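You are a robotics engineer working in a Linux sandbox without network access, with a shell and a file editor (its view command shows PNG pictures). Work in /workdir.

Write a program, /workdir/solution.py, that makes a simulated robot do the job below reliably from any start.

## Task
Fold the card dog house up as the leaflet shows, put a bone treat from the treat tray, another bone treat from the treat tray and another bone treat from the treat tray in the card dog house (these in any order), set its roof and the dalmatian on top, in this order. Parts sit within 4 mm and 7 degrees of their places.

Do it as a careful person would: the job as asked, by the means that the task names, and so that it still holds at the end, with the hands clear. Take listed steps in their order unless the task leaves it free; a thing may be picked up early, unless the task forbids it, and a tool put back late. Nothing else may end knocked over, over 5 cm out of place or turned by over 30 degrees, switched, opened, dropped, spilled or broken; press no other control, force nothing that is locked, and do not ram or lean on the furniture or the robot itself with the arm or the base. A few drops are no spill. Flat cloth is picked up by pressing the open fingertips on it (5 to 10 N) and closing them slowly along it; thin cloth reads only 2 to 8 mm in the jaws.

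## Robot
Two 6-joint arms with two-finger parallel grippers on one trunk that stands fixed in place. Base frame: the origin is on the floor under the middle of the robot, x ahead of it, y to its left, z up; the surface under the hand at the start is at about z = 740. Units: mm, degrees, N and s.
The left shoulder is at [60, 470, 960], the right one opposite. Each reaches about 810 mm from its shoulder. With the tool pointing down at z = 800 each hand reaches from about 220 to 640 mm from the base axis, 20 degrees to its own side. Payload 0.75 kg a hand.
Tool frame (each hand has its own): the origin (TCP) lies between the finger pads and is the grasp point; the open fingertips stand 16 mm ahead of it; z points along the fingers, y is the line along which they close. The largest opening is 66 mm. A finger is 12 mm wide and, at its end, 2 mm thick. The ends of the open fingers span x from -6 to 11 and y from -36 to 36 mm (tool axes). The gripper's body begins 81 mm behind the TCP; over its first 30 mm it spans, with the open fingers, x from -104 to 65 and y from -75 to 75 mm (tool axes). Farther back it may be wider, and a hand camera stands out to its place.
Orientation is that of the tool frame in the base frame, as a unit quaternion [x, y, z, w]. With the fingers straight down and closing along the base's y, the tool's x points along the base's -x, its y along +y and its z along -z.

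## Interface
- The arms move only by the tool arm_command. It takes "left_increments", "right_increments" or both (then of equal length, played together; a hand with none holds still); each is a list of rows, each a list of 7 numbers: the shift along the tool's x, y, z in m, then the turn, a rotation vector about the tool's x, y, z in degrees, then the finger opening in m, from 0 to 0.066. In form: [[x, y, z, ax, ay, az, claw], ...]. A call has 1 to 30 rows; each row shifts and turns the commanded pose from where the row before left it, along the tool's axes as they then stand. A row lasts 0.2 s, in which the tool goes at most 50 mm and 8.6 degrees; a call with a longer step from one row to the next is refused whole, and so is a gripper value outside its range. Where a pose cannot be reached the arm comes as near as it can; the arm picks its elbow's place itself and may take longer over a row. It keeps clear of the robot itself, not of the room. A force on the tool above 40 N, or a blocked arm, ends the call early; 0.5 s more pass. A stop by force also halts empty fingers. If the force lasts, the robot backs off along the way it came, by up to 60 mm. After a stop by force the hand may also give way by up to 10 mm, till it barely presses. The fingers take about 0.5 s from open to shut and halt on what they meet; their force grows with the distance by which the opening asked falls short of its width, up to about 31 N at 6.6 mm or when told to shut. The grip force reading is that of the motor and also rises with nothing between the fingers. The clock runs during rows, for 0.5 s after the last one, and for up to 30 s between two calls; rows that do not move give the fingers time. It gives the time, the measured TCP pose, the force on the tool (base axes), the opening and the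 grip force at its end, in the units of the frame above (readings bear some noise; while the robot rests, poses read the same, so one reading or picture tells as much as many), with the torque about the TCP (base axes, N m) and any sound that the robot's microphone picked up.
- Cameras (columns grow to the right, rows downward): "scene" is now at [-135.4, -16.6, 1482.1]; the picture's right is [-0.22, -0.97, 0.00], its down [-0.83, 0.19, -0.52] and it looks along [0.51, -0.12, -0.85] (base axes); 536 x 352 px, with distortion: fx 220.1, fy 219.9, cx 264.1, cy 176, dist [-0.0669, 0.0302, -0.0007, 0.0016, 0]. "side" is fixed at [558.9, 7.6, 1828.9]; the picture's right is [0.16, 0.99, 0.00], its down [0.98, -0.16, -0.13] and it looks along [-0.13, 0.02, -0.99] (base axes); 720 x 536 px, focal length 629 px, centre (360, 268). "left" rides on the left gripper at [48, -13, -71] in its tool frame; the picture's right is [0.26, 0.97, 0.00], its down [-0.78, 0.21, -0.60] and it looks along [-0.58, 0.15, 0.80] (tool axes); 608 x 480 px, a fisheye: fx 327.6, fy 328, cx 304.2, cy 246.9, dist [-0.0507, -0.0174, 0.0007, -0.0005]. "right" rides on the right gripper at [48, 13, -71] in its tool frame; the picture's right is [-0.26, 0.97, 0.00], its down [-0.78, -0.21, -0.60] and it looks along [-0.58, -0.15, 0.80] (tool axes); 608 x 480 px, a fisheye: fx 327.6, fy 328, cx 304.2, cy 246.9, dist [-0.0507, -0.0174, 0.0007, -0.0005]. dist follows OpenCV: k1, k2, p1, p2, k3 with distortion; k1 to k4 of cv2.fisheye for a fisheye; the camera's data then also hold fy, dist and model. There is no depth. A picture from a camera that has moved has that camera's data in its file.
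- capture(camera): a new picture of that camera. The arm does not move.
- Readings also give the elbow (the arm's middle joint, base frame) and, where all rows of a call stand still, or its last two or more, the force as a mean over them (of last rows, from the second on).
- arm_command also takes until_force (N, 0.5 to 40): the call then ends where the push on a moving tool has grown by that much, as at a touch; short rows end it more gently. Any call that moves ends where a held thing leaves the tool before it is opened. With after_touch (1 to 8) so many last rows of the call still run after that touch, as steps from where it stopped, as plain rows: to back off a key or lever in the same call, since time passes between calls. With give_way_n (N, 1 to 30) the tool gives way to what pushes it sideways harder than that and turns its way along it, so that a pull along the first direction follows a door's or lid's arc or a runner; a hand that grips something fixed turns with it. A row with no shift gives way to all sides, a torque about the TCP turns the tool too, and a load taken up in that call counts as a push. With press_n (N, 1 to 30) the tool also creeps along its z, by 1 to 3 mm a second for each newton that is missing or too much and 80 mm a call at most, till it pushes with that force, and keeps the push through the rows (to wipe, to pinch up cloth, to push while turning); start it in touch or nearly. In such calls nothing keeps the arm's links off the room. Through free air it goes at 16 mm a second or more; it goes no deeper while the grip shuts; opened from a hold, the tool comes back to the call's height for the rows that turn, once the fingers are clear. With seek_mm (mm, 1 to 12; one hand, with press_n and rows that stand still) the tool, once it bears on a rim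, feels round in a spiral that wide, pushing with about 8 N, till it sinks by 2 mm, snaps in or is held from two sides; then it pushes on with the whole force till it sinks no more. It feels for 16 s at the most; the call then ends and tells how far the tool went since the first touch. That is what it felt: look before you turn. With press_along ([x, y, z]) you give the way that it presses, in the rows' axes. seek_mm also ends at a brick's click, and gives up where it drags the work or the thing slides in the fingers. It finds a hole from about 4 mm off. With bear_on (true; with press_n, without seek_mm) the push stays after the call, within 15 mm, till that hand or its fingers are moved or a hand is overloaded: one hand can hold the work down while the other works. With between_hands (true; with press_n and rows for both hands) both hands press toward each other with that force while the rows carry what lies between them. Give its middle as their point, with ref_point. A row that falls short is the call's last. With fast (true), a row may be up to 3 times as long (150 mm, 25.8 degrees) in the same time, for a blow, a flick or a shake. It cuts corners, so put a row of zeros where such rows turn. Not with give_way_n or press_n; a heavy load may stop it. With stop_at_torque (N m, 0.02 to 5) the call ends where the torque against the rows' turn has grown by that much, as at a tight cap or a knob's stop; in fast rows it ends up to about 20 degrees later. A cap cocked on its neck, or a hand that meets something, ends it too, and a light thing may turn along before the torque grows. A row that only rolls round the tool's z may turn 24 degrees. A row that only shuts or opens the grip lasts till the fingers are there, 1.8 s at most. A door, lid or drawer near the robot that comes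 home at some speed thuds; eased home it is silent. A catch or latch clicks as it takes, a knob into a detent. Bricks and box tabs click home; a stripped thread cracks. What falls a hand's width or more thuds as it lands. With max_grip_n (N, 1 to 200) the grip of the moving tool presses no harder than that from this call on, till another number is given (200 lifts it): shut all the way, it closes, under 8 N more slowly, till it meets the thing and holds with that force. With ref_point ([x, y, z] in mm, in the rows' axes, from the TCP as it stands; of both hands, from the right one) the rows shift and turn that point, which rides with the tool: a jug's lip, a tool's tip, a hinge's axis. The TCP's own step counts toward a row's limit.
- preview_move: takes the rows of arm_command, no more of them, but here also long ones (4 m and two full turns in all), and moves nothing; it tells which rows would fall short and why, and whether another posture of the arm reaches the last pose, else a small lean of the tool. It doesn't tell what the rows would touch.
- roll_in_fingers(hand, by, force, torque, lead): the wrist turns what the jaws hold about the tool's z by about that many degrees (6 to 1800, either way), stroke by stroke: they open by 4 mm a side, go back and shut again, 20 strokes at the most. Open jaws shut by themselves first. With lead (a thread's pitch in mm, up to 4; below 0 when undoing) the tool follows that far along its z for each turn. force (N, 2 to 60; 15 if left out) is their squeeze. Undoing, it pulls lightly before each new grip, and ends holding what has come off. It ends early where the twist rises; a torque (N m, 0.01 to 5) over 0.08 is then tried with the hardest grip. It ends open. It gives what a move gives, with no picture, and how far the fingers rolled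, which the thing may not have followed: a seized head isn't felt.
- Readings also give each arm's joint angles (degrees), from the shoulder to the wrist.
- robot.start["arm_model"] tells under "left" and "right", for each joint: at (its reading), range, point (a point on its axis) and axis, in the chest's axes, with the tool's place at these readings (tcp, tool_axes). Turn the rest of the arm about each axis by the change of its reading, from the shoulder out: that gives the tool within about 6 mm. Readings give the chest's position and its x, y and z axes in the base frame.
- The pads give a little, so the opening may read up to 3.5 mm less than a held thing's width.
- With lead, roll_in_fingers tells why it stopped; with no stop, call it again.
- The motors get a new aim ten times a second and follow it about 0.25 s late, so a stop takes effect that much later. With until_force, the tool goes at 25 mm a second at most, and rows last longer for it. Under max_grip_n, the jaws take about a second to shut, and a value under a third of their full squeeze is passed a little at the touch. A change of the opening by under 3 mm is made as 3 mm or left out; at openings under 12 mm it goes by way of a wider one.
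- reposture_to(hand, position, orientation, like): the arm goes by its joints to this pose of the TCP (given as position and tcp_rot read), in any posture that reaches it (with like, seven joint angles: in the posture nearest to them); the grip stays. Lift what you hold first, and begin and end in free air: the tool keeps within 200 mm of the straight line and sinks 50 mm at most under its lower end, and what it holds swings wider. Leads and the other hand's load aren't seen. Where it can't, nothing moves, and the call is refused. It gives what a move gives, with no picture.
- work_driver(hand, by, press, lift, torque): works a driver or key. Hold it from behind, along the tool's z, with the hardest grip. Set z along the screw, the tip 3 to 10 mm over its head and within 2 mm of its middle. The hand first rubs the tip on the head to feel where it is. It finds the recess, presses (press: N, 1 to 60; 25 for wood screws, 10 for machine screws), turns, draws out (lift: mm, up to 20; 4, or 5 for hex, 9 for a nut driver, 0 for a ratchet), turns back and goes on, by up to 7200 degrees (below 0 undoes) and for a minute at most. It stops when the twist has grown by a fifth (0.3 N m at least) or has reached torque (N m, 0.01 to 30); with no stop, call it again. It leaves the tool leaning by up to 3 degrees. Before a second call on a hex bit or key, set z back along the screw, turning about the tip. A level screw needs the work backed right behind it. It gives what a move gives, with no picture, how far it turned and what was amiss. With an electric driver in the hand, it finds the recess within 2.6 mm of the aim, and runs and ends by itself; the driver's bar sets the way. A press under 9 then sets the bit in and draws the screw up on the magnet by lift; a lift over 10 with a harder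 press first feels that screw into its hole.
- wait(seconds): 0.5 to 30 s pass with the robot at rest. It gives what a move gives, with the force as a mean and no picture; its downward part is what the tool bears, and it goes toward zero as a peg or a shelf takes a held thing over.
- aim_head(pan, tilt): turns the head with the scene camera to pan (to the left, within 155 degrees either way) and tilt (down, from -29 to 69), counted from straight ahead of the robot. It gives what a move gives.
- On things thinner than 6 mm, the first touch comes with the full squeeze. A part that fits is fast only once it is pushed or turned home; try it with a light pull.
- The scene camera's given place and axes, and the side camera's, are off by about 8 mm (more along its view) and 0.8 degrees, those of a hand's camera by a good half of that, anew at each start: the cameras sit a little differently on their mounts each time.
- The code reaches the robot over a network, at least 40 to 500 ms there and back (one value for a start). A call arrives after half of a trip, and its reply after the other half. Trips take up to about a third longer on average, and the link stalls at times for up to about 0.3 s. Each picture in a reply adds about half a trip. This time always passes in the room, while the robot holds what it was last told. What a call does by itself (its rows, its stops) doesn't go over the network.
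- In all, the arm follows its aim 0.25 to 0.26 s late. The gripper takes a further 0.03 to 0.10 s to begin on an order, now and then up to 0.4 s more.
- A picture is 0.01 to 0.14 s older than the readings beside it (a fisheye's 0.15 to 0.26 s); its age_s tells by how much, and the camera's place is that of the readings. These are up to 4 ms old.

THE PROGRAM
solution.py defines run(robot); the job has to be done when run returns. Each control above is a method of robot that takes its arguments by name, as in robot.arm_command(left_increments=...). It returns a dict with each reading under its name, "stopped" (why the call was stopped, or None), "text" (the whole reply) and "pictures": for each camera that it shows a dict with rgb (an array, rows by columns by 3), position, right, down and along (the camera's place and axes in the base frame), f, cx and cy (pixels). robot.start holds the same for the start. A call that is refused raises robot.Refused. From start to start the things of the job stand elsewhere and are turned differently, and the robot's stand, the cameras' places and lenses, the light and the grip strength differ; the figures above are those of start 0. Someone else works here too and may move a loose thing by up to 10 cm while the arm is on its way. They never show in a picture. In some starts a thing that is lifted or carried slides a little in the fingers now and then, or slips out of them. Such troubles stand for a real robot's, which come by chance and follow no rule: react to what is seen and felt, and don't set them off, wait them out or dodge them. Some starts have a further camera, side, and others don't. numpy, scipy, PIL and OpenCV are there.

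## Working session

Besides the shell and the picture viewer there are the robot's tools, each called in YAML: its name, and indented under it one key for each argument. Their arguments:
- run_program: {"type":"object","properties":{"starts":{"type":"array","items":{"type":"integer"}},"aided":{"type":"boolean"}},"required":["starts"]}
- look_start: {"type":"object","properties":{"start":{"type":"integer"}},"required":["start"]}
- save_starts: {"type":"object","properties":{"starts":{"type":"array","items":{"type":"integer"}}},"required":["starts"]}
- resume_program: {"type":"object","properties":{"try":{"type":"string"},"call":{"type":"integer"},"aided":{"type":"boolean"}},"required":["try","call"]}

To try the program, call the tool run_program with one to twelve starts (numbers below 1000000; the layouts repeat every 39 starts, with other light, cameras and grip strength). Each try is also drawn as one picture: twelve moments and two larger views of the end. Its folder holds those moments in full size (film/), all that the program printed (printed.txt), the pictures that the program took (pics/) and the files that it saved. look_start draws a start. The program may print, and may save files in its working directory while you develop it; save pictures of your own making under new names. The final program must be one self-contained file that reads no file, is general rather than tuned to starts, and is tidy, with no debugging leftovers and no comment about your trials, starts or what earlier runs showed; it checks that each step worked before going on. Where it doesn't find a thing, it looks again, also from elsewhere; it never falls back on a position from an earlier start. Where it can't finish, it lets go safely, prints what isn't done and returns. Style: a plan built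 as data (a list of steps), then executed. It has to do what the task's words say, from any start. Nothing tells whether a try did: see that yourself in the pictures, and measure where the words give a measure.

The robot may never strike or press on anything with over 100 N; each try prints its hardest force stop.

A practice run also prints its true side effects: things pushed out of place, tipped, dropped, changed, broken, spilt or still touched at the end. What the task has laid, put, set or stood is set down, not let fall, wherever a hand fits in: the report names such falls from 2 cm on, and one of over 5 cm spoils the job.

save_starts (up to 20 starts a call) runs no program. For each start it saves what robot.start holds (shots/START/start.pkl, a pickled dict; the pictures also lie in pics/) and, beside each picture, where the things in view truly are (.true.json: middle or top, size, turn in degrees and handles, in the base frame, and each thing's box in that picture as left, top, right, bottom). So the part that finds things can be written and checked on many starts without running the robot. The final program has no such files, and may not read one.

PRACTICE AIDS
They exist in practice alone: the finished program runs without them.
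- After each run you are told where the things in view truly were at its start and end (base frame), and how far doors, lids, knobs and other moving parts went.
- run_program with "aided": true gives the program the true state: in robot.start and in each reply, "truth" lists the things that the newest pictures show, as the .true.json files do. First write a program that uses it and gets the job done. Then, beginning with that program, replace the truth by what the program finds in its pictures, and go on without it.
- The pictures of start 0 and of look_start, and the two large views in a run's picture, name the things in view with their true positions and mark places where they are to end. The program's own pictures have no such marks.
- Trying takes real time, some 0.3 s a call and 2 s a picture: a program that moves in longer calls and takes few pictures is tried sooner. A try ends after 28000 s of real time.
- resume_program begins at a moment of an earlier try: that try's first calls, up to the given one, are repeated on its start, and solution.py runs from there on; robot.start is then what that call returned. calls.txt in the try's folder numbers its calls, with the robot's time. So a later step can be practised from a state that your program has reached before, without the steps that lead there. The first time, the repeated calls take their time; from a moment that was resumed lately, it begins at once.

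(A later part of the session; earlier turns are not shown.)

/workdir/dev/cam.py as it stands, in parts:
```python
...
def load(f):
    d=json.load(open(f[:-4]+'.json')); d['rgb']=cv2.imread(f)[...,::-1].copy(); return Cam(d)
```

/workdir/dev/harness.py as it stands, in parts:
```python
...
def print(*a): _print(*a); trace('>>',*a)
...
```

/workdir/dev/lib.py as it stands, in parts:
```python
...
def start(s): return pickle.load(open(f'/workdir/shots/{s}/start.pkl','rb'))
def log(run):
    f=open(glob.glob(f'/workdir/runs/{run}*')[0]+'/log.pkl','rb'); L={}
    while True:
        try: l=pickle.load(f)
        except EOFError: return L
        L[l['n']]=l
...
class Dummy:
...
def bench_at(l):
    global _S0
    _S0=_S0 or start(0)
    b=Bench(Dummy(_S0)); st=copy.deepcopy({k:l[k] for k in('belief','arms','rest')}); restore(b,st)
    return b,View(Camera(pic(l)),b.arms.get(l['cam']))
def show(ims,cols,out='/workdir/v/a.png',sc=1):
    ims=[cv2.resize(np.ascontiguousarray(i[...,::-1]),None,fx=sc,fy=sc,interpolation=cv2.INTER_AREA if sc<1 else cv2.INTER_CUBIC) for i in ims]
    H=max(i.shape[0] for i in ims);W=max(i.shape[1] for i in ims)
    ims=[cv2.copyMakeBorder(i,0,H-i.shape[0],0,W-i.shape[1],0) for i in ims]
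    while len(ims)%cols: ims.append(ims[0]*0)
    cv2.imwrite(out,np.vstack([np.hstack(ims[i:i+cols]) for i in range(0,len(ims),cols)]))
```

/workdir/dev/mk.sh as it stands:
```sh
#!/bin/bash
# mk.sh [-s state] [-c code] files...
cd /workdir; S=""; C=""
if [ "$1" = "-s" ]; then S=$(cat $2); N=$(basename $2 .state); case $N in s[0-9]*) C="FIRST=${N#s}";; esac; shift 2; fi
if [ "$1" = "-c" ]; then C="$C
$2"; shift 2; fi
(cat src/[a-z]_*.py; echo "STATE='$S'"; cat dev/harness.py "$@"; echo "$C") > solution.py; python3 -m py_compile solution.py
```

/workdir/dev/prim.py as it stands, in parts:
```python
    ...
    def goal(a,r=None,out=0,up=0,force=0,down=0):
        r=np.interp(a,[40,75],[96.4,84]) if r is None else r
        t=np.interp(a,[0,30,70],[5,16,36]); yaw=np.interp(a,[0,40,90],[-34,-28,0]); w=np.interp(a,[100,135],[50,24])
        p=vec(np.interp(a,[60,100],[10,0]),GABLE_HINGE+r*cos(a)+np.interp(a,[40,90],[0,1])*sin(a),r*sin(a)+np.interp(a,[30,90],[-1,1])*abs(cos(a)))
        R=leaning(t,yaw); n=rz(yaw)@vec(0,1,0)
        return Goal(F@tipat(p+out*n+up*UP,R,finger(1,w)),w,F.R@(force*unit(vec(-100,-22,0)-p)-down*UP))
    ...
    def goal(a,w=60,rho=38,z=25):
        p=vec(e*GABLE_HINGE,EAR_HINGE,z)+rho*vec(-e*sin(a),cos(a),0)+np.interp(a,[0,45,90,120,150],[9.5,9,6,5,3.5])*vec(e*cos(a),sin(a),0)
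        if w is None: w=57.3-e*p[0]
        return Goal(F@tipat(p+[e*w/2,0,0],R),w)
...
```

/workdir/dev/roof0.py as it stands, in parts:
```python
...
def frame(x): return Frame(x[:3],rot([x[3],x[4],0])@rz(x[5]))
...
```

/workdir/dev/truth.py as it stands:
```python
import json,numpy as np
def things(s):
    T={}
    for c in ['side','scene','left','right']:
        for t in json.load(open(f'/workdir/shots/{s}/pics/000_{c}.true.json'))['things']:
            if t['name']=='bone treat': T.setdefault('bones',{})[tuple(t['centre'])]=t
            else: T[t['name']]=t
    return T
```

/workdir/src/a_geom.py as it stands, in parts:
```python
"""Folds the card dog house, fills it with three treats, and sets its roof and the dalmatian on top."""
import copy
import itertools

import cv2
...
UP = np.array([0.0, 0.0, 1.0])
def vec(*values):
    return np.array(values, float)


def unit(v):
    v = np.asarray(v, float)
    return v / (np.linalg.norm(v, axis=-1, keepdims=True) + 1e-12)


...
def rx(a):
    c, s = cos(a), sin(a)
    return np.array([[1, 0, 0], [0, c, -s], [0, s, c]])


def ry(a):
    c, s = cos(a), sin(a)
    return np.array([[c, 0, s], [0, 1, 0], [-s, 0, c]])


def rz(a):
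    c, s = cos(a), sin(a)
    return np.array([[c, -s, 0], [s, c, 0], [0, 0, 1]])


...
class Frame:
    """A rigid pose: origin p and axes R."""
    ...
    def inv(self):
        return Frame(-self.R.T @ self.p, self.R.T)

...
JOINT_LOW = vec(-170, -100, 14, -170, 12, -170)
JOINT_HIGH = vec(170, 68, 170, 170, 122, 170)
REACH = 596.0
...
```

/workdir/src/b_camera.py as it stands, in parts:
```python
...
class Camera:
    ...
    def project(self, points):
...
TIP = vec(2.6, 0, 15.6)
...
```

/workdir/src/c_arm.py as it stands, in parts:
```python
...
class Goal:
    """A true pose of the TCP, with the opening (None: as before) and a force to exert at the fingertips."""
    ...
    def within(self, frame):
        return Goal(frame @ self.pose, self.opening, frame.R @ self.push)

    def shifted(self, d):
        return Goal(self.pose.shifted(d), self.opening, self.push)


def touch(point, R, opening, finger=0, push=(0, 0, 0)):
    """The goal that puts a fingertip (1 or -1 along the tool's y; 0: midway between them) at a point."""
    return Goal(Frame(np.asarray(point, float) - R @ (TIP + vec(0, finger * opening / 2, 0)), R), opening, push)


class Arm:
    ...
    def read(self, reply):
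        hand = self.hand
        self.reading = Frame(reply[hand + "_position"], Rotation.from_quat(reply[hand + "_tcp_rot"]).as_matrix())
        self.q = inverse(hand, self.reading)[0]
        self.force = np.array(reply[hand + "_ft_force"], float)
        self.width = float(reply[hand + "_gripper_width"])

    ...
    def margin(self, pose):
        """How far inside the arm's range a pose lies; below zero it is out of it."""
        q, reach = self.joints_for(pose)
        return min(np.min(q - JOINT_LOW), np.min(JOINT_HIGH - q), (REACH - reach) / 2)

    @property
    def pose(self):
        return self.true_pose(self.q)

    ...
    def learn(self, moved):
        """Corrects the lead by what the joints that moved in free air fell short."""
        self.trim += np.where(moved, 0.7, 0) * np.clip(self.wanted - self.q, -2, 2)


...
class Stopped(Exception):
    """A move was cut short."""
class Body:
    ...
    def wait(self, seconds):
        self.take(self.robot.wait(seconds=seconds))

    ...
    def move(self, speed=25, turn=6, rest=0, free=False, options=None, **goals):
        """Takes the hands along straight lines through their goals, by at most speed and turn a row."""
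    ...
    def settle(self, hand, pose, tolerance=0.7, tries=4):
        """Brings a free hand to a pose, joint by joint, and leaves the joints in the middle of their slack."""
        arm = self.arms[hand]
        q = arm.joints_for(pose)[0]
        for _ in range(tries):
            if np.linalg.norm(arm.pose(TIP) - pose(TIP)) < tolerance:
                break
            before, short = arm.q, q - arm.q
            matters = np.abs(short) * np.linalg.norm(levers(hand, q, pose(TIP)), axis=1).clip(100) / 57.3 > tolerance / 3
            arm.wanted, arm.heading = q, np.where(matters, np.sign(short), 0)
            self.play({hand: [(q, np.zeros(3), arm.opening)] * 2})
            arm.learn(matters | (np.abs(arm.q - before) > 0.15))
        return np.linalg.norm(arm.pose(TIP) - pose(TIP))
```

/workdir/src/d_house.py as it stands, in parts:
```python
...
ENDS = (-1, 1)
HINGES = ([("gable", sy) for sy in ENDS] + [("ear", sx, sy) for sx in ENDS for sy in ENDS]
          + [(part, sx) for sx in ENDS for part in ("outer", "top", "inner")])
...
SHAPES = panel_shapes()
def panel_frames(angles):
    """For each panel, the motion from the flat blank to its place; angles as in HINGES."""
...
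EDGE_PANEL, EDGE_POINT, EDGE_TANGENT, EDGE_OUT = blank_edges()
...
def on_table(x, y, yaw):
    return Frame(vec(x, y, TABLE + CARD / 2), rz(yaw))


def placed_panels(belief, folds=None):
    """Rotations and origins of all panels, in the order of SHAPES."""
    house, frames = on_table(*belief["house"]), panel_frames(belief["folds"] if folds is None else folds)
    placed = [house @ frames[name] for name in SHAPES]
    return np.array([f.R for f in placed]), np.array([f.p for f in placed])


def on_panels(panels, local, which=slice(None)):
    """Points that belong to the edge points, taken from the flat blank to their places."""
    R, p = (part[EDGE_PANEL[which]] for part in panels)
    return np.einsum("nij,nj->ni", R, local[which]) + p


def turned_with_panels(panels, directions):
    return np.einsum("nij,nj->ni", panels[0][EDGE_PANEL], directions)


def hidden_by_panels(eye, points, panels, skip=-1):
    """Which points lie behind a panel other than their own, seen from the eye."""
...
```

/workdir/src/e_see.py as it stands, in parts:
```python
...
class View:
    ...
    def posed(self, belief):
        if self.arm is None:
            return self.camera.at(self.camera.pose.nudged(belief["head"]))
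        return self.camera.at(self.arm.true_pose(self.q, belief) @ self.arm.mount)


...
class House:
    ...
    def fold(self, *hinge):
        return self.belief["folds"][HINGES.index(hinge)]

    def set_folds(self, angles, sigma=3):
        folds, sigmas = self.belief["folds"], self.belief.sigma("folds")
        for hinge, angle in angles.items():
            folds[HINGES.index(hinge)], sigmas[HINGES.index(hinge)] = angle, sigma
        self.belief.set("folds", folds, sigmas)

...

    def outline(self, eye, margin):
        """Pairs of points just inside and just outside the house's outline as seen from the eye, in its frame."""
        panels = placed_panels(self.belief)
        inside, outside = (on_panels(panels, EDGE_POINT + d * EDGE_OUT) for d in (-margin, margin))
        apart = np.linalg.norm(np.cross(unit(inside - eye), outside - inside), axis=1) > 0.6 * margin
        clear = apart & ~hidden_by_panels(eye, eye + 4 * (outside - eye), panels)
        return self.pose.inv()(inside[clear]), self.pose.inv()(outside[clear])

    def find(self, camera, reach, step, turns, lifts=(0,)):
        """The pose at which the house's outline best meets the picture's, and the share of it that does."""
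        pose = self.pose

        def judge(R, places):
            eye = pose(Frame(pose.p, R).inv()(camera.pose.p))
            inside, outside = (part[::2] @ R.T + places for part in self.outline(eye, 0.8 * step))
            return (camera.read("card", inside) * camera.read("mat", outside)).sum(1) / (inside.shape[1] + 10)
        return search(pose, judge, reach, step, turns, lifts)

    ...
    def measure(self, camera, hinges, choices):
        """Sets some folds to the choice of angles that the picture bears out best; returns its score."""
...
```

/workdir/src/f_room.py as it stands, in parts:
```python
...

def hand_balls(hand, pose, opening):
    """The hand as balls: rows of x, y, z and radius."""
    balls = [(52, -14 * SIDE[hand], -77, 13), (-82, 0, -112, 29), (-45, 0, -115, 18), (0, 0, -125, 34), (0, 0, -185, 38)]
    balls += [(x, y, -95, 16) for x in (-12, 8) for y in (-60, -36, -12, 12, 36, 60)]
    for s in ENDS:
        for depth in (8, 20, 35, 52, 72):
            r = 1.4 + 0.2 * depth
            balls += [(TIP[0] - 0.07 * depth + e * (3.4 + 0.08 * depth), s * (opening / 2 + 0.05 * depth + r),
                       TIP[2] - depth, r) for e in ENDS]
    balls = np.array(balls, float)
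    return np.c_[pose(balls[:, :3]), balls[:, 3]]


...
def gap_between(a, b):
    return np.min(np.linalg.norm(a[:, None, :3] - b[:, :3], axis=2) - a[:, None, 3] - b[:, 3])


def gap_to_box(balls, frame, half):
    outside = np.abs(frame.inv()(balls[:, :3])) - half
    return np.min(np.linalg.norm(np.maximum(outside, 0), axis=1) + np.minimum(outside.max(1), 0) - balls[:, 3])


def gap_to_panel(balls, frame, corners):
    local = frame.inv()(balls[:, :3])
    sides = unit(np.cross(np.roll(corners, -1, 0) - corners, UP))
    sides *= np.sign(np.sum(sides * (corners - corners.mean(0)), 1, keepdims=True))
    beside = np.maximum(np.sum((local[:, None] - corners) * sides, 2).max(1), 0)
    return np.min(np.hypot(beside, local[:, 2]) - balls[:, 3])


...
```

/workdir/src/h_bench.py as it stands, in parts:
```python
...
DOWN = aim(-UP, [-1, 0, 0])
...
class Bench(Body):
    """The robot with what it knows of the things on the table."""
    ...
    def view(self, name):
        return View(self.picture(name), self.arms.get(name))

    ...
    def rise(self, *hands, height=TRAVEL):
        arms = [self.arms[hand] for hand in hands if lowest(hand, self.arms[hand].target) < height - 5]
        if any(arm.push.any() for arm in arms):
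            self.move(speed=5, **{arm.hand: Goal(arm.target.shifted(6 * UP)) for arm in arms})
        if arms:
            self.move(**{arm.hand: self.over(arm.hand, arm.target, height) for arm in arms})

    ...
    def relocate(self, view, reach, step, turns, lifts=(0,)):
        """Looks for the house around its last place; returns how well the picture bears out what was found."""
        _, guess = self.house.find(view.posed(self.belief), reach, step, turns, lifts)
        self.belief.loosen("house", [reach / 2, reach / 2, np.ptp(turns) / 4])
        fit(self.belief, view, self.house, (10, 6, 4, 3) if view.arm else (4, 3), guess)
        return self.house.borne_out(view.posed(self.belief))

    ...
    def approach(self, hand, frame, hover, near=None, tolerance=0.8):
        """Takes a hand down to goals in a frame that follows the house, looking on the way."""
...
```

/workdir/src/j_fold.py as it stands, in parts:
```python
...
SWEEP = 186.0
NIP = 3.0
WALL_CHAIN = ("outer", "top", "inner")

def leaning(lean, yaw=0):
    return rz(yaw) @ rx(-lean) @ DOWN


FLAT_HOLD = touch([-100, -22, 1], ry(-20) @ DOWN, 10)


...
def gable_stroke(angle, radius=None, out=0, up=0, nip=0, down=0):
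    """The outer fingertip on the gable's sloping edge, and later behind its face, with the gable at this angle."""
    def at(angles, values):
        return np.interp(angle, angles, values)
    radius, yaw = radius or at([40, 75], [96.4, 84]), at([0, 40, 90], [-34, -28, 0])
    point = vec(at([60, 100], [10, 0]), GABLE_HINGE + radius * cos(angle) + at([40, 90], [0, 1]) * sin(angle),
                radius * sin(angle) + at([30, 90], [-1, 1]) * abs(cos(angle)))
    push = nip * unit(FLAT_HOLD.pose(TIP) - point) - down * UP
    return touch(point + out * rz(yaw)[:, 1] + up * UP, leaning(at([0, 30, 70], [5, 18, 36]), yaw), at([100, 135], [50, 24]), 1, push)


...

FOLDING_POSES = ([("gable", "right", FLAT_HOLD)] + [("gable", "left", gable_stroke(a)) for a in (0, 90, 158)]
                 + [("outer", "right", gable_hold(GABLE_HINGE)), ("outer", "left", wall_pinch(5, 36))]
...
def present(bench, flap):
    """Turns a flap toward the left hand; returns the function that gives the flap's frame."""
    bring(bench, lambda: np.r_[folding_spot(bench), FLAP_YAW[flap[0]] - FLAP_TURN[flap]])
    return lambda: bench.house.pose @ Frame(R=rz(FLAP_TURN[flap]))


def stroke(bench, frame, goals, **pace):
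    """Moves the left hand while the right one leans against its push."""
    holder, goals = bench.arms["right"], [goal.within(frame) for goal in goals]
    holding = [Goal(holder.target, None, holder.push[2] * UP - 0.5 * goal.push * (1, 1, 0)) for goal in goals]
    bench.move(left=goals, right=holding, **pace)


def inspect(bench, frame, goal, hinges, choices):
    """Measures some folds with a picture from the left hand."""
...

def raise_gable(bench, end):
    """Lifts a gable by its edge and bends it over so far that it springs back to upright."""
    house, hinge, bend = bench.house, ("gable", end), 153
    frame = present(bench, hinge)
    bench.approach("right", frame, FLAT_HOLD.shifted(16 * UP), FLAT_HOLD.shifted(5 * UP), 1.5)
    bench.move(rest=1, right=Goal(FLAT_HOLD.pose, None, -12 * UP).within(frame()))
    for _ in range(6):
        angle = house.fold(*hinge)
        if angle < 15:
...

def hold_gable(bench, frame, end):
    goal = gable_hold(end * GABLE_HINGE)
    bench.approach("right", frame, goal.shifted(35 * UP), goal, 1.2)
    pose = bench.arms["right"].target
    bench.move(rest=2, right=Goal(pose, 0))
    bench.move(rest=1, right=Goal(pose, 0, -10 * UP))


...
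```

run_program:
  starts: [1]
  aided: true

```text
start 1: the program ran to its end; ended at 17 s after 83 calls; force stops 0; side effects: none; picture: runs/032_start1/film.png
truly, at the start (base frame, mm): card dog house middle [448.0, -68.0, 741.0], turned -53.0 degrees; bone treat middle [406.0, 225.0, 753.0], turned 121.0 degrees; card dog house inside top [451.0, -65.0, 742.0], turned -53.0 degrees; bone treat middle [465.0, 246.0, 753.0], turned 114.0 degrees; bone treat middle [523.0, 267.0, 753.0], turned 107.0 degrees; red dog house roof middle [476.0, -308.0, 792.0], turned 70.0 degrees; stamped dalmatian middle [301.0, -401.0, 804.0], turned -84.0 degrees; card dog house front gable middle [370.0, -126.0, 741.0], turned to -0.0 degrees (shut 90.0, open 0.0); card dog house right front ear middle [439.0, -190.0, 741.0], turned to -0.0 degrees (shut 90.0, open 0.0); card dog house right outer wall middle [506.0, -145.0, 741.0], turned to 0.0 degrees (shut 90.0, open 0.0); card dog house left front ear middle [328.0, -42.0, 741.0], turned to -0.0 degrees (shut 90.0, open 0.0); card dog house right wall top middle [523.0, -168.0, 741.0], turned to -0.0 degrees (shut 90.0, open 0.0); card dog house left inner wall middle [356.0, 55.0, 741.0], turned to -0.0 degrees (shut 90.0, open 0.0); card dog house right inner wall middle [540.0, -190.0, 741.0], turned to -0.0 degrees (shut 90.0, open 0.0); card dog house left wall top middle [373.0, 33.0, 741.0], turned to -0.0 degrees (shut 90.0, open 0.0); card dog house left outer wall middle [390.0, 10.0, 741.0], turned to 0.0 degrees (shut 90.0, open 0.0)
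truly, at the end (base frame, mm): card dog house middle [448.0, -68.0, 741.0], turned -53.0 degrees; bone treat middle [406.0, 225.0, 753.0], turned 121.0 degrees; card dog house inside top [451.0, -65.0, 742.0], turned -53.0 degrees; bone treat middle [465.0, 246.0, 753.0], turned 114.0 degrees; bone treat middle [523.0, 267.0, 753.0], turned 107.0 degrees; red dog house roof middle [476.0, -308.0, 792.0], turned 70.0 degrees; stamped dalmatian middle [301.0, -401.0, 804.0], turned -84.0 degrees; roof holder middle [379.0, -392.0, 754.0], turned -84.0 degrees; treat tray middle [465.0, 246.0, 746.0], turned 114.0 degrees; card dog house right front ear middle [439.0, -190.0, 741.0], turned to -0.0 degrees (shut 90.0, open 0.0); card dog house front gable middle [370.0, -126.0, 741.0], turned to -0.0 degrees (shut 90.0, open 0.0); card dog house left inner wall middle [356.0, 55.0, 741.0], turned to -0.0 degrees (shut 90.0, open 0.0); card dog house right inner wall middle [540.0, -190.0, 741.0], turned to -0.0 degrees (shut 90.0, open 0.0); card dog house right wall top middle [523.0, -168.0, 741.0], turned to -0.0 degrees (shut 90.0, open 0.0); card dog house right outer wall middle [506.0, -145.0, 741.0], turned to 0.0 degrees (shut 90.0, open 0.0)
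truly, parts that move: card dog house front gable turns from 90 (shut) to 0 (open) degrees: -0 at the start, -0 to -0 on the way, -0 at the end; card dog house right front ear turns from 90 (shut) to 0 (open) degrees: -0 at the start, -0 to -0 on the way, -0 at the end; card dog house right outer wall turns from 90 (shut) to 0 (open) degrees: 0 at the start, 0 to 0 on the way, 0 at the end; card dog house left front ear turns from 90 (shut) to 0 (open) degrees: -0 at the start, -0 to -0 on the way, -0 at the end; card dog house right wall top turns from 90 (shut) to 0 (open) degrees: -0 at the start, -0 to -0 on the way, -0 at the end; card dog house left inner wall turns from 90 (shut) to 0 (open) degrees: -0 at the start, -0 to -0 on the way, -0 at the end; card dog house right inner wall turns from 90 (shut) to 0 (open) degrees: -0 at the start, -0 to -0 on the way, -0 at the end; card dog house left wall top turns from 90 (shut) to 0 (open) degrees: -0 at the start, -0 to -0 on the way, -0 at the end
All steps are done.
```

```bash
cd /workdir && cat runs/032_start1/trace.txt | cut -c1-420
```

```text
MARK s0 0
 #6 survey [446.1 -72.3 -53.1] q0.95 room 160 edge 218 err [-1.9 -4.3 -0.1] 
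STEP 0 find the flat house True calls 6 clock None real 6
MARK s1 6
265.0 right hand would fall short: row 2 (row 2: the arm would meet the robot's body; short by 17.0 mm and 0.0 degrees; no clear posture reaches the last pose from here; it does with the tool turned by [-14.0, 0.0, -5.0] degrees about the base axes)
332.5 every row is in reach
298.75 every row is in reach
right [  0. -20.   0.] 741 -60 x 267.109375 right hand would fall short: row 2 (row 2: the arm would meet the robot's body; short by 17.0 mm and 0.0 degrees; no clear posture reaches the last pose from here; it does with the tool turned by [-14
right [0. 0. 0.] 741 -60 x 208.046875 right hand would fall short: row 2 (row 2: the arm would meet the robot's body; short by 4.0 mm and 0.0 degrees; no clear posture reaches the last pose from here; it does with the tool turned by [-11.
right [0. 0. 0.] 741 -300 x 231.25 right hand would fall short: row 2 (row 2: the arm would meet the robot's body; short by 5.0 mm and 0.0 degrees; no clear posture reaches the last pose from here; it does with the tool turned by [-11.
right [0. 0. 0.] 790 -60 x 189.0625 right hand would fall short: row 2 (row 2: the arm would meet the robot's body; short by 8.0 mm and 0.0 degrees; no clear posture reaches the last pose from here; it does with the tool turned by [-11.
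right [  0.   0. -90.] 741 -60 x 237.578125 right hand would fall short: row 2 (row 2: the arm would meet the robot's body; short by 19.0 mm and 0.0 degrees; no clear posture reaches the last pose from here; it does with the tool turned by [0.0
right [  -0.   -0. -150.] 741 -60 x 400 right hand would fall short: row 1, 2 (row 1: joint 6 at its end (1 is at the shoulder); short by 56.0 mm and 24.0 degrees; another posture of the arm reaches the last pose)
right [30.  0.  0.] 741 -60 x 233.359375 right hand would fall short: row 2 (row 2: the arm would meet the robot's body; short by 4.0 mm and 0.0 degrees; no clear posture reaches the last pose from here; it does with the tool turned by [-15.
right [  0. -40.   0.] 741 -60 x 286.09375 right hand would fall short: row 2 (row 2: the arm would meet the robot's body; short by 54.0 mm and 0.0 degrees; no clear posture reaches the last pose from here; it does with the tool turned by [-11
right [  0. -40.   0.] 780 -60 x 286.09375 right hand would fall short: row 2 (row 2: the arm would meet the robot's body; short by 15.0 mm and 0.0 degrees; no clear posture reaches the last pose from here; it does with the tool turned by [-11
left [0. 0. 0.] 741 200 x 229.140625 left hand would fall short: row 2 (row 2: the arm would meet the robot's body; short by 4.0 mm and 0.0 degrees; no clear posture reaches the last pose from here; it does with the tool turned by [-11.0
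left [ 0.  0. 90.] 741 200 x 237.578125 left hand would fall short: row 2 (row 2: the arm would meet the robot's body; short by 23.0 mm and 0.0 degrees; no clear posture reaches the last pose from here; it does with the tool turned by [-11.
STEP 1 test True calls 83 clock None real 11
>> All steps are done.
MARK end 83
```

```bash
cd /workdir/dev && python3 - <<'EOF'
from lib import *
res=pickle.load(open('/workdir/runs/032_start1/res.pkl','rb')); res.pop(5)
for X0,Z0 in ((180,832),(180,845),(170,835)):
  out=[]
  for h,p,R in res:
    B=hand_balls(h,Frame(p,R),10); d=np.hypot(np.maximum(B[:,0]-X0,0),np.maximum(B[:,2]-Z0,0))-B[:,3]; out.append(d.min())
  print(X0,Z0,np.array(out))
EOF
```

```text
180 832 [ -4.  -11.4 -10.6  -3.1   3.6  -9.   -8.5  -4.3 -11.4   3.6]
180 845 [ -4.  -13.  -11.1  -6.7  -9.4  -9.  -15.5  -4.3 -13.   -9.4]
170 835 [  6.  -13.   -1.1   4.9   2.2   1.   -2.3   5.7  -3.3   2.2]
```

```bash
cd /workdir && python3 - <<'EOF'
import re
s=open('src/c_arm.py').read()
s=s.replace("""        return min(np.min(q - JOINT_LOW), np.min(JOINT_HIGH - q), (REACH - reach) / 2)
""","""        margin = min(np.min(q - JOINT_LOW), np.min(JOINT_HIGH - q), (REACH - reach) / 2)
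        return min(margin, gap_to_stand(hand_balls(self.hand, pose, 20))) if pose.p[0] < 330 else margin
""")
open('src/c_arm.py','w').write(s)
s=open('src/f_room.py').read()
s=s.replace('''def hand_balls(hand, pose, opening):
    """The hand as balls: rows of x, y, z and radius."""
''','''STAND_FRONT, STAND_TOP = 180.0, 835.0


@functools.lru_cache(None)
def hand_shape(hand, opening):
''').replace("""    balls = np.array(balls, float)
    return np.c_[pose(balls[:, :3]), balls[:, 3]]
""",'''    return np.array(balls, float)


def hand_balls(hand, pose, opening):
    """The hand as balls: rows of x, y, z and radius."""
    balls = hand_shape(hand, round(opening))
    return np.c_[pose(balls[:, :3]), balls[:, 3]]
''').replace('''def gap_to_box(''','''def gap_to_stand(balls):
    return np.min(np.hypot(np.maximum(balls[:, 0] - STAND_FRONT, 0), np.maximum(balls[:, 2] - STAND_TOP, 0)) - balls[:, 3])


def gap_to_box(''')
open('src/f_room.py','w').write(s)
s=open('src/a_geom.py').read().replace("import copy\n","import copy\nimport functools\n"); open('src/a_geom.py','w').write(s)
EOF
cd dev; cat > t3.py <<'EOF'
from lib import *
b=Bench(Dummy(start(0)))
L=[hand_balls('left',g.pose,g.opening) for g in [gable_stroke(a) for a in (0,30,60,90,110,130,145,160)]]
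Ls=np.vstack(L)
pan=[]
for a in (0,60,90,120,140,160):
    f=np.zeros(12); f[HINGES.index(('gable',1))]=a; f[HINGES.index(('gable',-1))]=92
    fr=panel_frames(f)
    pan+=[(fr[n],SHAPES[n]) for n in SHAPES if (n[0] in('gable','ear')) and a>0 and n[-1]==1]
pan+=[(fr[n],SHAPES[n]) for n in SHAPES if (n[0] in('gable','ear')) and n[-1]==-1]
for hx,hy in ((340,-40),(360,50),(400,15),(440,100)):
  H=on_table(hx,hy,10); res=[]
  for x,y,yaw,lx,ly in itertools.product((-85,-100,-115),(-10,-22),(0,-30,-60,-90,-120,30),(0,10,20),(-10,0,10,20)):
    g=touch([x,y,1],rx(ly)@ry(-lx)@rz(yaw)@DOWN,10); B=hand_balls('right',g.pose,10)
    a=gap_between(B,Ls); p=min(gap_to_panel(B,*q) for q in pan); m=b.arms['right'].margin(H@g.pose)
    res.append((min(a-15,p,m),a,p,m,x,y,yaw,lx,ly))
  res.sort(reverse=True); print(hx,hy); print(np.array(res[:5])); print(np.array([r for r in res if r[4:]==(-100,-22,0,20,0)]))
EOF
python3 t3.py
```

```text
340 -40
[[  -2.6   19.     0.8   -2.6 -115.   -22.   -90.     0.    10. ]
 [  -3.2   13.6   -3.2   -2.6 -115.   -10.  -120.     0.    20. ]
 [  -4.    13.9   -4.    -1.6 -100.   -10.   -90.     0.    20. ]
 [  -4.8   10.4   -4.8   -4.7  -85.   -10.   -30.    20.    20. ]
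 [  -5.1    9.9    5.4    1.6 -115.   -10.  -120.     0.    10. ]]
[[ -13.     4.9    5.3  -13.  -100.   -22.     0.    20.     0. ]]
360 50
[[   1.9   19.7    4.8    1.9 -100.   -10.   -30.    20.    10. ]
 [   1.6   20.8    4.5    1.6 -100.   -22.   -30.    20.     0. ]
 [   1.    26.4    1.     3.3 -115.   -10.   -90.     0.    20. ]
 [   0.8   19.     0.8    5.8 -115.   -22.   -90.     0.    10. ]
 [   0.5   15.5    7.1    0.6 -115.   -22.   -30.    10.     0. ]]
[[ -10.1    4.9    5.3   -7.  -100.   -22.     0.    20.     0. ]]
400 15
[[  15.3   37.4   15.3   24.8 -115.   -10.   -30.    20.     0. ]
 [  14.    29.    14.    22.8 -115.   -22.   -30.    20.   -10. ]
 [  11.5   31.8   11.5   13.6 -115.   -22.   -60.    20.    10. ]
 [  10.4   25.4   17.2   11.5 -115.   -10.   -60.    20.    10. ]
 [   9.5   34.7    9.5   15.2 -115.   -10.   -30.    20.    10. ]]
[[ -10.1    4.9    5.3   26.5 -100.   -22.     0.    20.     0. ]]
440 100
[[  13.8   35.7   13.8   14.1 -115.   -10.   -60.    20.    20. ]
 [  11.5   31.8   11.5   17.4 -115.   -22.   -60.    20.    10. ]
 [  10.4   25.4   17.2   15.6 -115.   -10.   -60.    20.    10. ]
 [  10.1   25.8   15.5   10.1 -115.   -22.   -90.    20.     0. ]
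 [   9.5   34.7    9.5   15.4 -115.   -10.   -30.    20.    10. ]]
[[ -10.1    4.9    5.3    9.6 -100.   -22.     0.    20.     0. ]]
```

```bash
cd /workdir && python3 - <<'EOF'
s=open('src/e_see.py').read()
old=s[s.index("    def outline(self, eye, margin):"):s.index("    def find(self")]
new='''    def outline(self, eye, margin):
        """Pairs of points just inside and just outside the house's outline as seen from the eye, in its frame."""
        panels = placed_panels(self.belief)
        rim = on_panels(panels, EDGE_POINT)
        ray, out = unit(rim - eye), turned_with_panels(panels, EDGE_OUT)
        across = unit(np.cross(ray, turned_with_panels(panels, EDGE_TANGENT)))
        across *= margin * np.sign(np.sum(across * out, 1, keepdims=True))

        def covered(points):
            return hidden_by_panels(eye, eye + 4 * (points - eye), panels)
        clear = covered(rim - across) & covered(rim - 1.5 * across) & ~covered(rim + across) & ~covered(rim + across / 2)
        return self.pose.inv()((rim - across)[clear]), self.pose.inv()((rim + across)[clear])

'''
s=s.replace(old,new); open('src/e_see.py','w').write(s)
EOF
cd dev; cat > t4.py <<'EOF'
from lib import *
L=log(sys.argv[1]); ims=[]
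for n,l in L.items():
    if l['cam']!='scene' or n<int(sys.argv[2]): continue
    b,v=bench_at(l); t=time.time(); p0=b.house.place
    q=b.relocate(v,40,10,np.arange(-18,19,6)); c=v.posed(b.belief)
    T=[t for t in l['truth'] if t['name']=='card dog house']
    print(n,'%.2f'%q,p0,b.house.place,T and (T[0]['centre'],T[0]['yaw']),'%.1fs'%(time.time()-t))
    i,o=(c.project(b.house.pose(p)) for p in b.house.outline(c.pose.p,4)); k=5
    u,w=c.project(b.house.pose.p).astype(int); im=cv2.resize(c.rgb,None,fx=k,fy=k,interpolation=cv2.INTER_CUBIC)
    for P,col in ((i,(255,0,0)),(o,(0,255,255))):
        for p in P: cv2.circle(im,tuple(((p+.5)*k).astype(int)),1,col,-1)
    ims.append(im[(w-48)*k:(w+48)*k,(u-48)*k:(u+48)*k])
show(ims[:6],3)
EOF
python3 t4.py 029 100
```

```text
102 0.94 [443.6  64.8   8.4] [442.7  65.    8.5] ([451.0, 67.0, 741.0], -172.0) 0.2s
112 0.92 [ 435.1   64.8 -170.7] [ 436.3   65.3 -170.9] ([444.0, 67.0, 741.0], 9.0) 0.1s
140 0.91 [ 435.7   63.  -171.3] [ 436.6   64.4 -171.4] ([444.0, 66.0, 741.0], 9.0) 0.1s
142 0.87 [ 435.7   63.  -171.3] [ 435.    62.2 -171.1] ([444.0, 66.0, 741.0], 9.0) 0.1s
146 0.88 [ 435.7   63.  -171.3] [ 434.6   62.4 -171. ] ([444.0, 66.0, 741.0], 9.0) 0.1s
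148 0.89 [ 435.7   63.  -171.3] [ 434.9   62.  -171. ] ([444.0, 66.0, 741.0], 9.0) 0.1s
152 0.87 [ 435.7   63.  -171.3] [ 434.7   62.2 -171. ] ([444.0, 66.0, 741.0], 9.0) 0.1s
154 0.88 [ 435.7   63.  -171.3] [ 435.1   61.5 -171. ] ([444.0, 66.0, 741.0], 9.0) 0.1s
```

View /workdir/v/a.png

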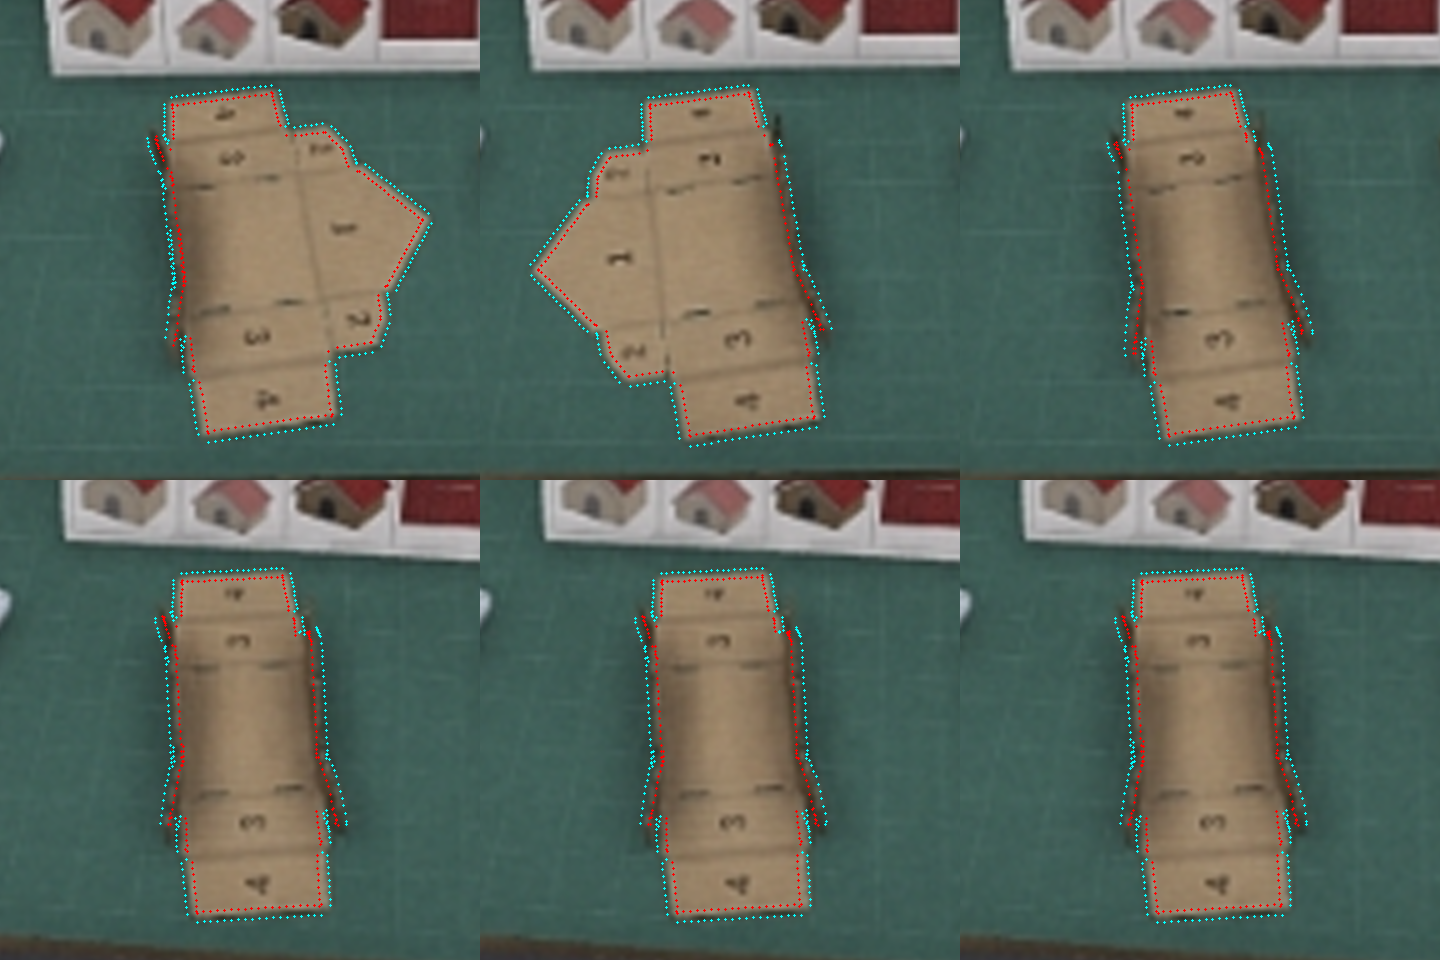

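```bash
cd /workdir && python3 - <<'EOF'
s=open('src/j_fold.py').read()
s=s.replace('''NIP = 3.0
''','''GABLE_NIP, WALL_NIP = 6.0, 3.0
''')
s=s.replace('''FLAT_HOLD = touch([-100, -22, 1], ry(-20) @ DOWN, 10)
''','''HOLD_POINT = vec(-112, -18, 1)
FLAT_HOLDS = [touch(HOLD_POINT, rx(aside) @ ry(-back) @ rz(yaw) @ DOWN, 10)
              for yaw, back, aside in ((-30, 20, 0), (-30, 10, 0), (-60, 10, 10), (-90, 0, 10))]
''')
s=s.replace("unit(FLAT_HOLD.pose(TIP) - point)","unit(HOLD_POINT - point)")
s=s.replace('''("gable", "right", FLAT_HOLD)]''','''("gable", "right", FLAT_HOLDS[1])]''')
old=s[s.index("def raise_gable"):s.index("def hold_gable")]
new='''def hold_flat(bench, frame):
    margins = [min(bench.arms["right"].margin(frame() @ hold.pose), 8) for hold in FLAT_HOLDS]
    hold = FLAT_HOLDS[np.argmax(margins)]
    bench.approach("right", frame, hold.shifted(16 * UP), hold.shifted(5 * UP), 1.5)
    bench.move(rest=1, right=Goal(hold.pose, None, -12 * UP).within(frame()))


def lift_gable(bench, frame, hinge):
    """Lifts a flat gable by its edge until the fingertip is behind it."""
    for _ in range(6):
        bench.approach("left", frame, gable_stroke(0, out=7, up=16), gable_stroke(0, out=4, up=6))
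        bench.move(speed=2, rest=1, left=gable_stroke(0, out=3, up=-0.5, down=3).within(frame()))
        way = [gable_stroke(a, nip=GABLE_NIP * np.interp(a, [25, 55], [1, 0])) for a in (0.6, 1.2, 1.8, 2.4, 3, *range(6, 61, 6))]
        stroke(bench, frame(), [gable_stroke(0, nip=GABLE_NIP, down=2)] * 3 + way, speed=3.5)
        bench.house.measure(bench.view("left").posed(bench.belief), [hinge], np.arange(0, 80, 2))
        if bench.house.fold(*hinge) > 45:
            return
    raise Stopped("the gable doesn't come up")


def raise_gable(bench, end):
    """Bends a gable over so far that it springs back to upright."""
    house, hinge, bend = bench.house, ("gable", end), 153
    frame = present(bench, hinge)
    hold_flat(bench, frame)
    for _ in range(5):
        first = house.fold(*hinge) - 14
        if first < 10:
            lift_gable(bench, frame, hinge)
            first = 60
        else:
            bench.approach("left", frame, gable_stroke(first, 130))
            bench.move(speed=15, left=gable_stroke(first, 88).within(frame()))
        over = [gable_stroke(a, np.interp(a, [40, 75], [88, 84])).within(frame()) for a in np.linspace(first, bend, 14)]
        bench.move(speed=7, left=over[1:])
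        bench.wait(14)
        back = [gable_stroke(a) for a in np.linspace(bend, 74, 8)] + [gable_stroke(74, 125)]
        bench.move(speed=9, left=[goal.within(frame()) for goal in back])
        angle, = inspect(bench, frame, touch([30, 85, 190], leaning(8), 66), [hinge], np.arange(0, 125, 1.5))
        house.set_folds({("ear", sx, end): -13 * min(angle / 90, 1) ** 3 for sx in ENDS}, 6)
        if angle > 83:
            return bench.rise("right")
        if angle > 65:
            bend = min(bend + (90 - angle) * 1.3, 166)
    raise Stopped("the gable doesn't stay up")


'''
s=s.replace(old,new)
s=s.replace("nip=NIP","nip=WALL_NIP")
open('src/j_fold.py','w').write(s)
s=open('src/c_arm.py').read()
s=s.replace("""        self.trim += np.where(moved, 0.7, 0) * np.clip(self.wanted - self.q, -2, 2)
""","""        self.trim = np.clip(self.trim + np.where(moved, 0.7, 0) * np.clip(self.wanted - self.q, -2, 2), -3, 3)
""")
s=s.replace("""        return np.linalg.norm(arm.pose(TIP) - pose(TIP))
""","""        if np.linalg.norm(arm.pose(TIP) - pose(TIP)) > tolerance + 5:
            arm.trim[:] = 0
            raise Stopped(f"the {hand} hand doesn't get to its place")
""")
open('src/c_arm.py','w').write(s)
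EOF
grep -n "NIP" src/j_fold.py | cut -c1-150; dev/mk.sh; cd dev; cat t2.py
```

```text
10:GABLE_NIP, WALL_NIP = 6.0, 3.0
122:        way = [gable_stroke(a, nip=GABLE_NIP * np.interp(a, [25, 55], [1, 0])) for a in (0.6, 1.2, 1.8, 2.4, 3, *range(6, 61, 6))]
123:        stroke(bench, frame(), [gable_stroke(0, nip=GABLE_NIP, down=2)] * 3 + way, speed=3.5)
200:        way = [wall_stroke(WALL_END, -1, 5, nip=WALL_NIP, down=1)] * 2 + [wall_stroke(WALL_END - 0.5, z, 5, nip=WALL_NIP) for z in (0, 1, 2)]
202:                            nip=WALL_NIP * np.interp(a, [15, 40], [1, 0.2])) for a in np.linspace(4, 45, 9)]
from lib import *
for s in range(39):
    st=start(s); b=Bench(Dummy(st)); v=View(Camera(st['pictures']['scene'])); t=time.time()
    q=b.relocate(v,300,10,np.arange(-90,91,6)); t1=time.time()-t
    T=things(s)['card dog house']; e=b.house.place-[*T['centre'][:2],T['yaw']]; e[2]=wrap(e[2],180)
    b.plan=Plan(v.posed(b.belief),b.house); sp=folding_spot(b)
    ms=[b.arms[h].margin(on_table(*sp,FLAP_YAW[k])@g.pose) for k,h,g in FOLDING_POSES]
    print(s,'q%.2f'%q,e,'%.1fs'%t1,'edge',b.plan.edge,'spot',sp,'room %.0f'%b.plan.room(sp[None])[0],'margin %.0f at %d'%(min(ms),np.argmin(ms)),'%.1f'%(time.time()-t))
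```

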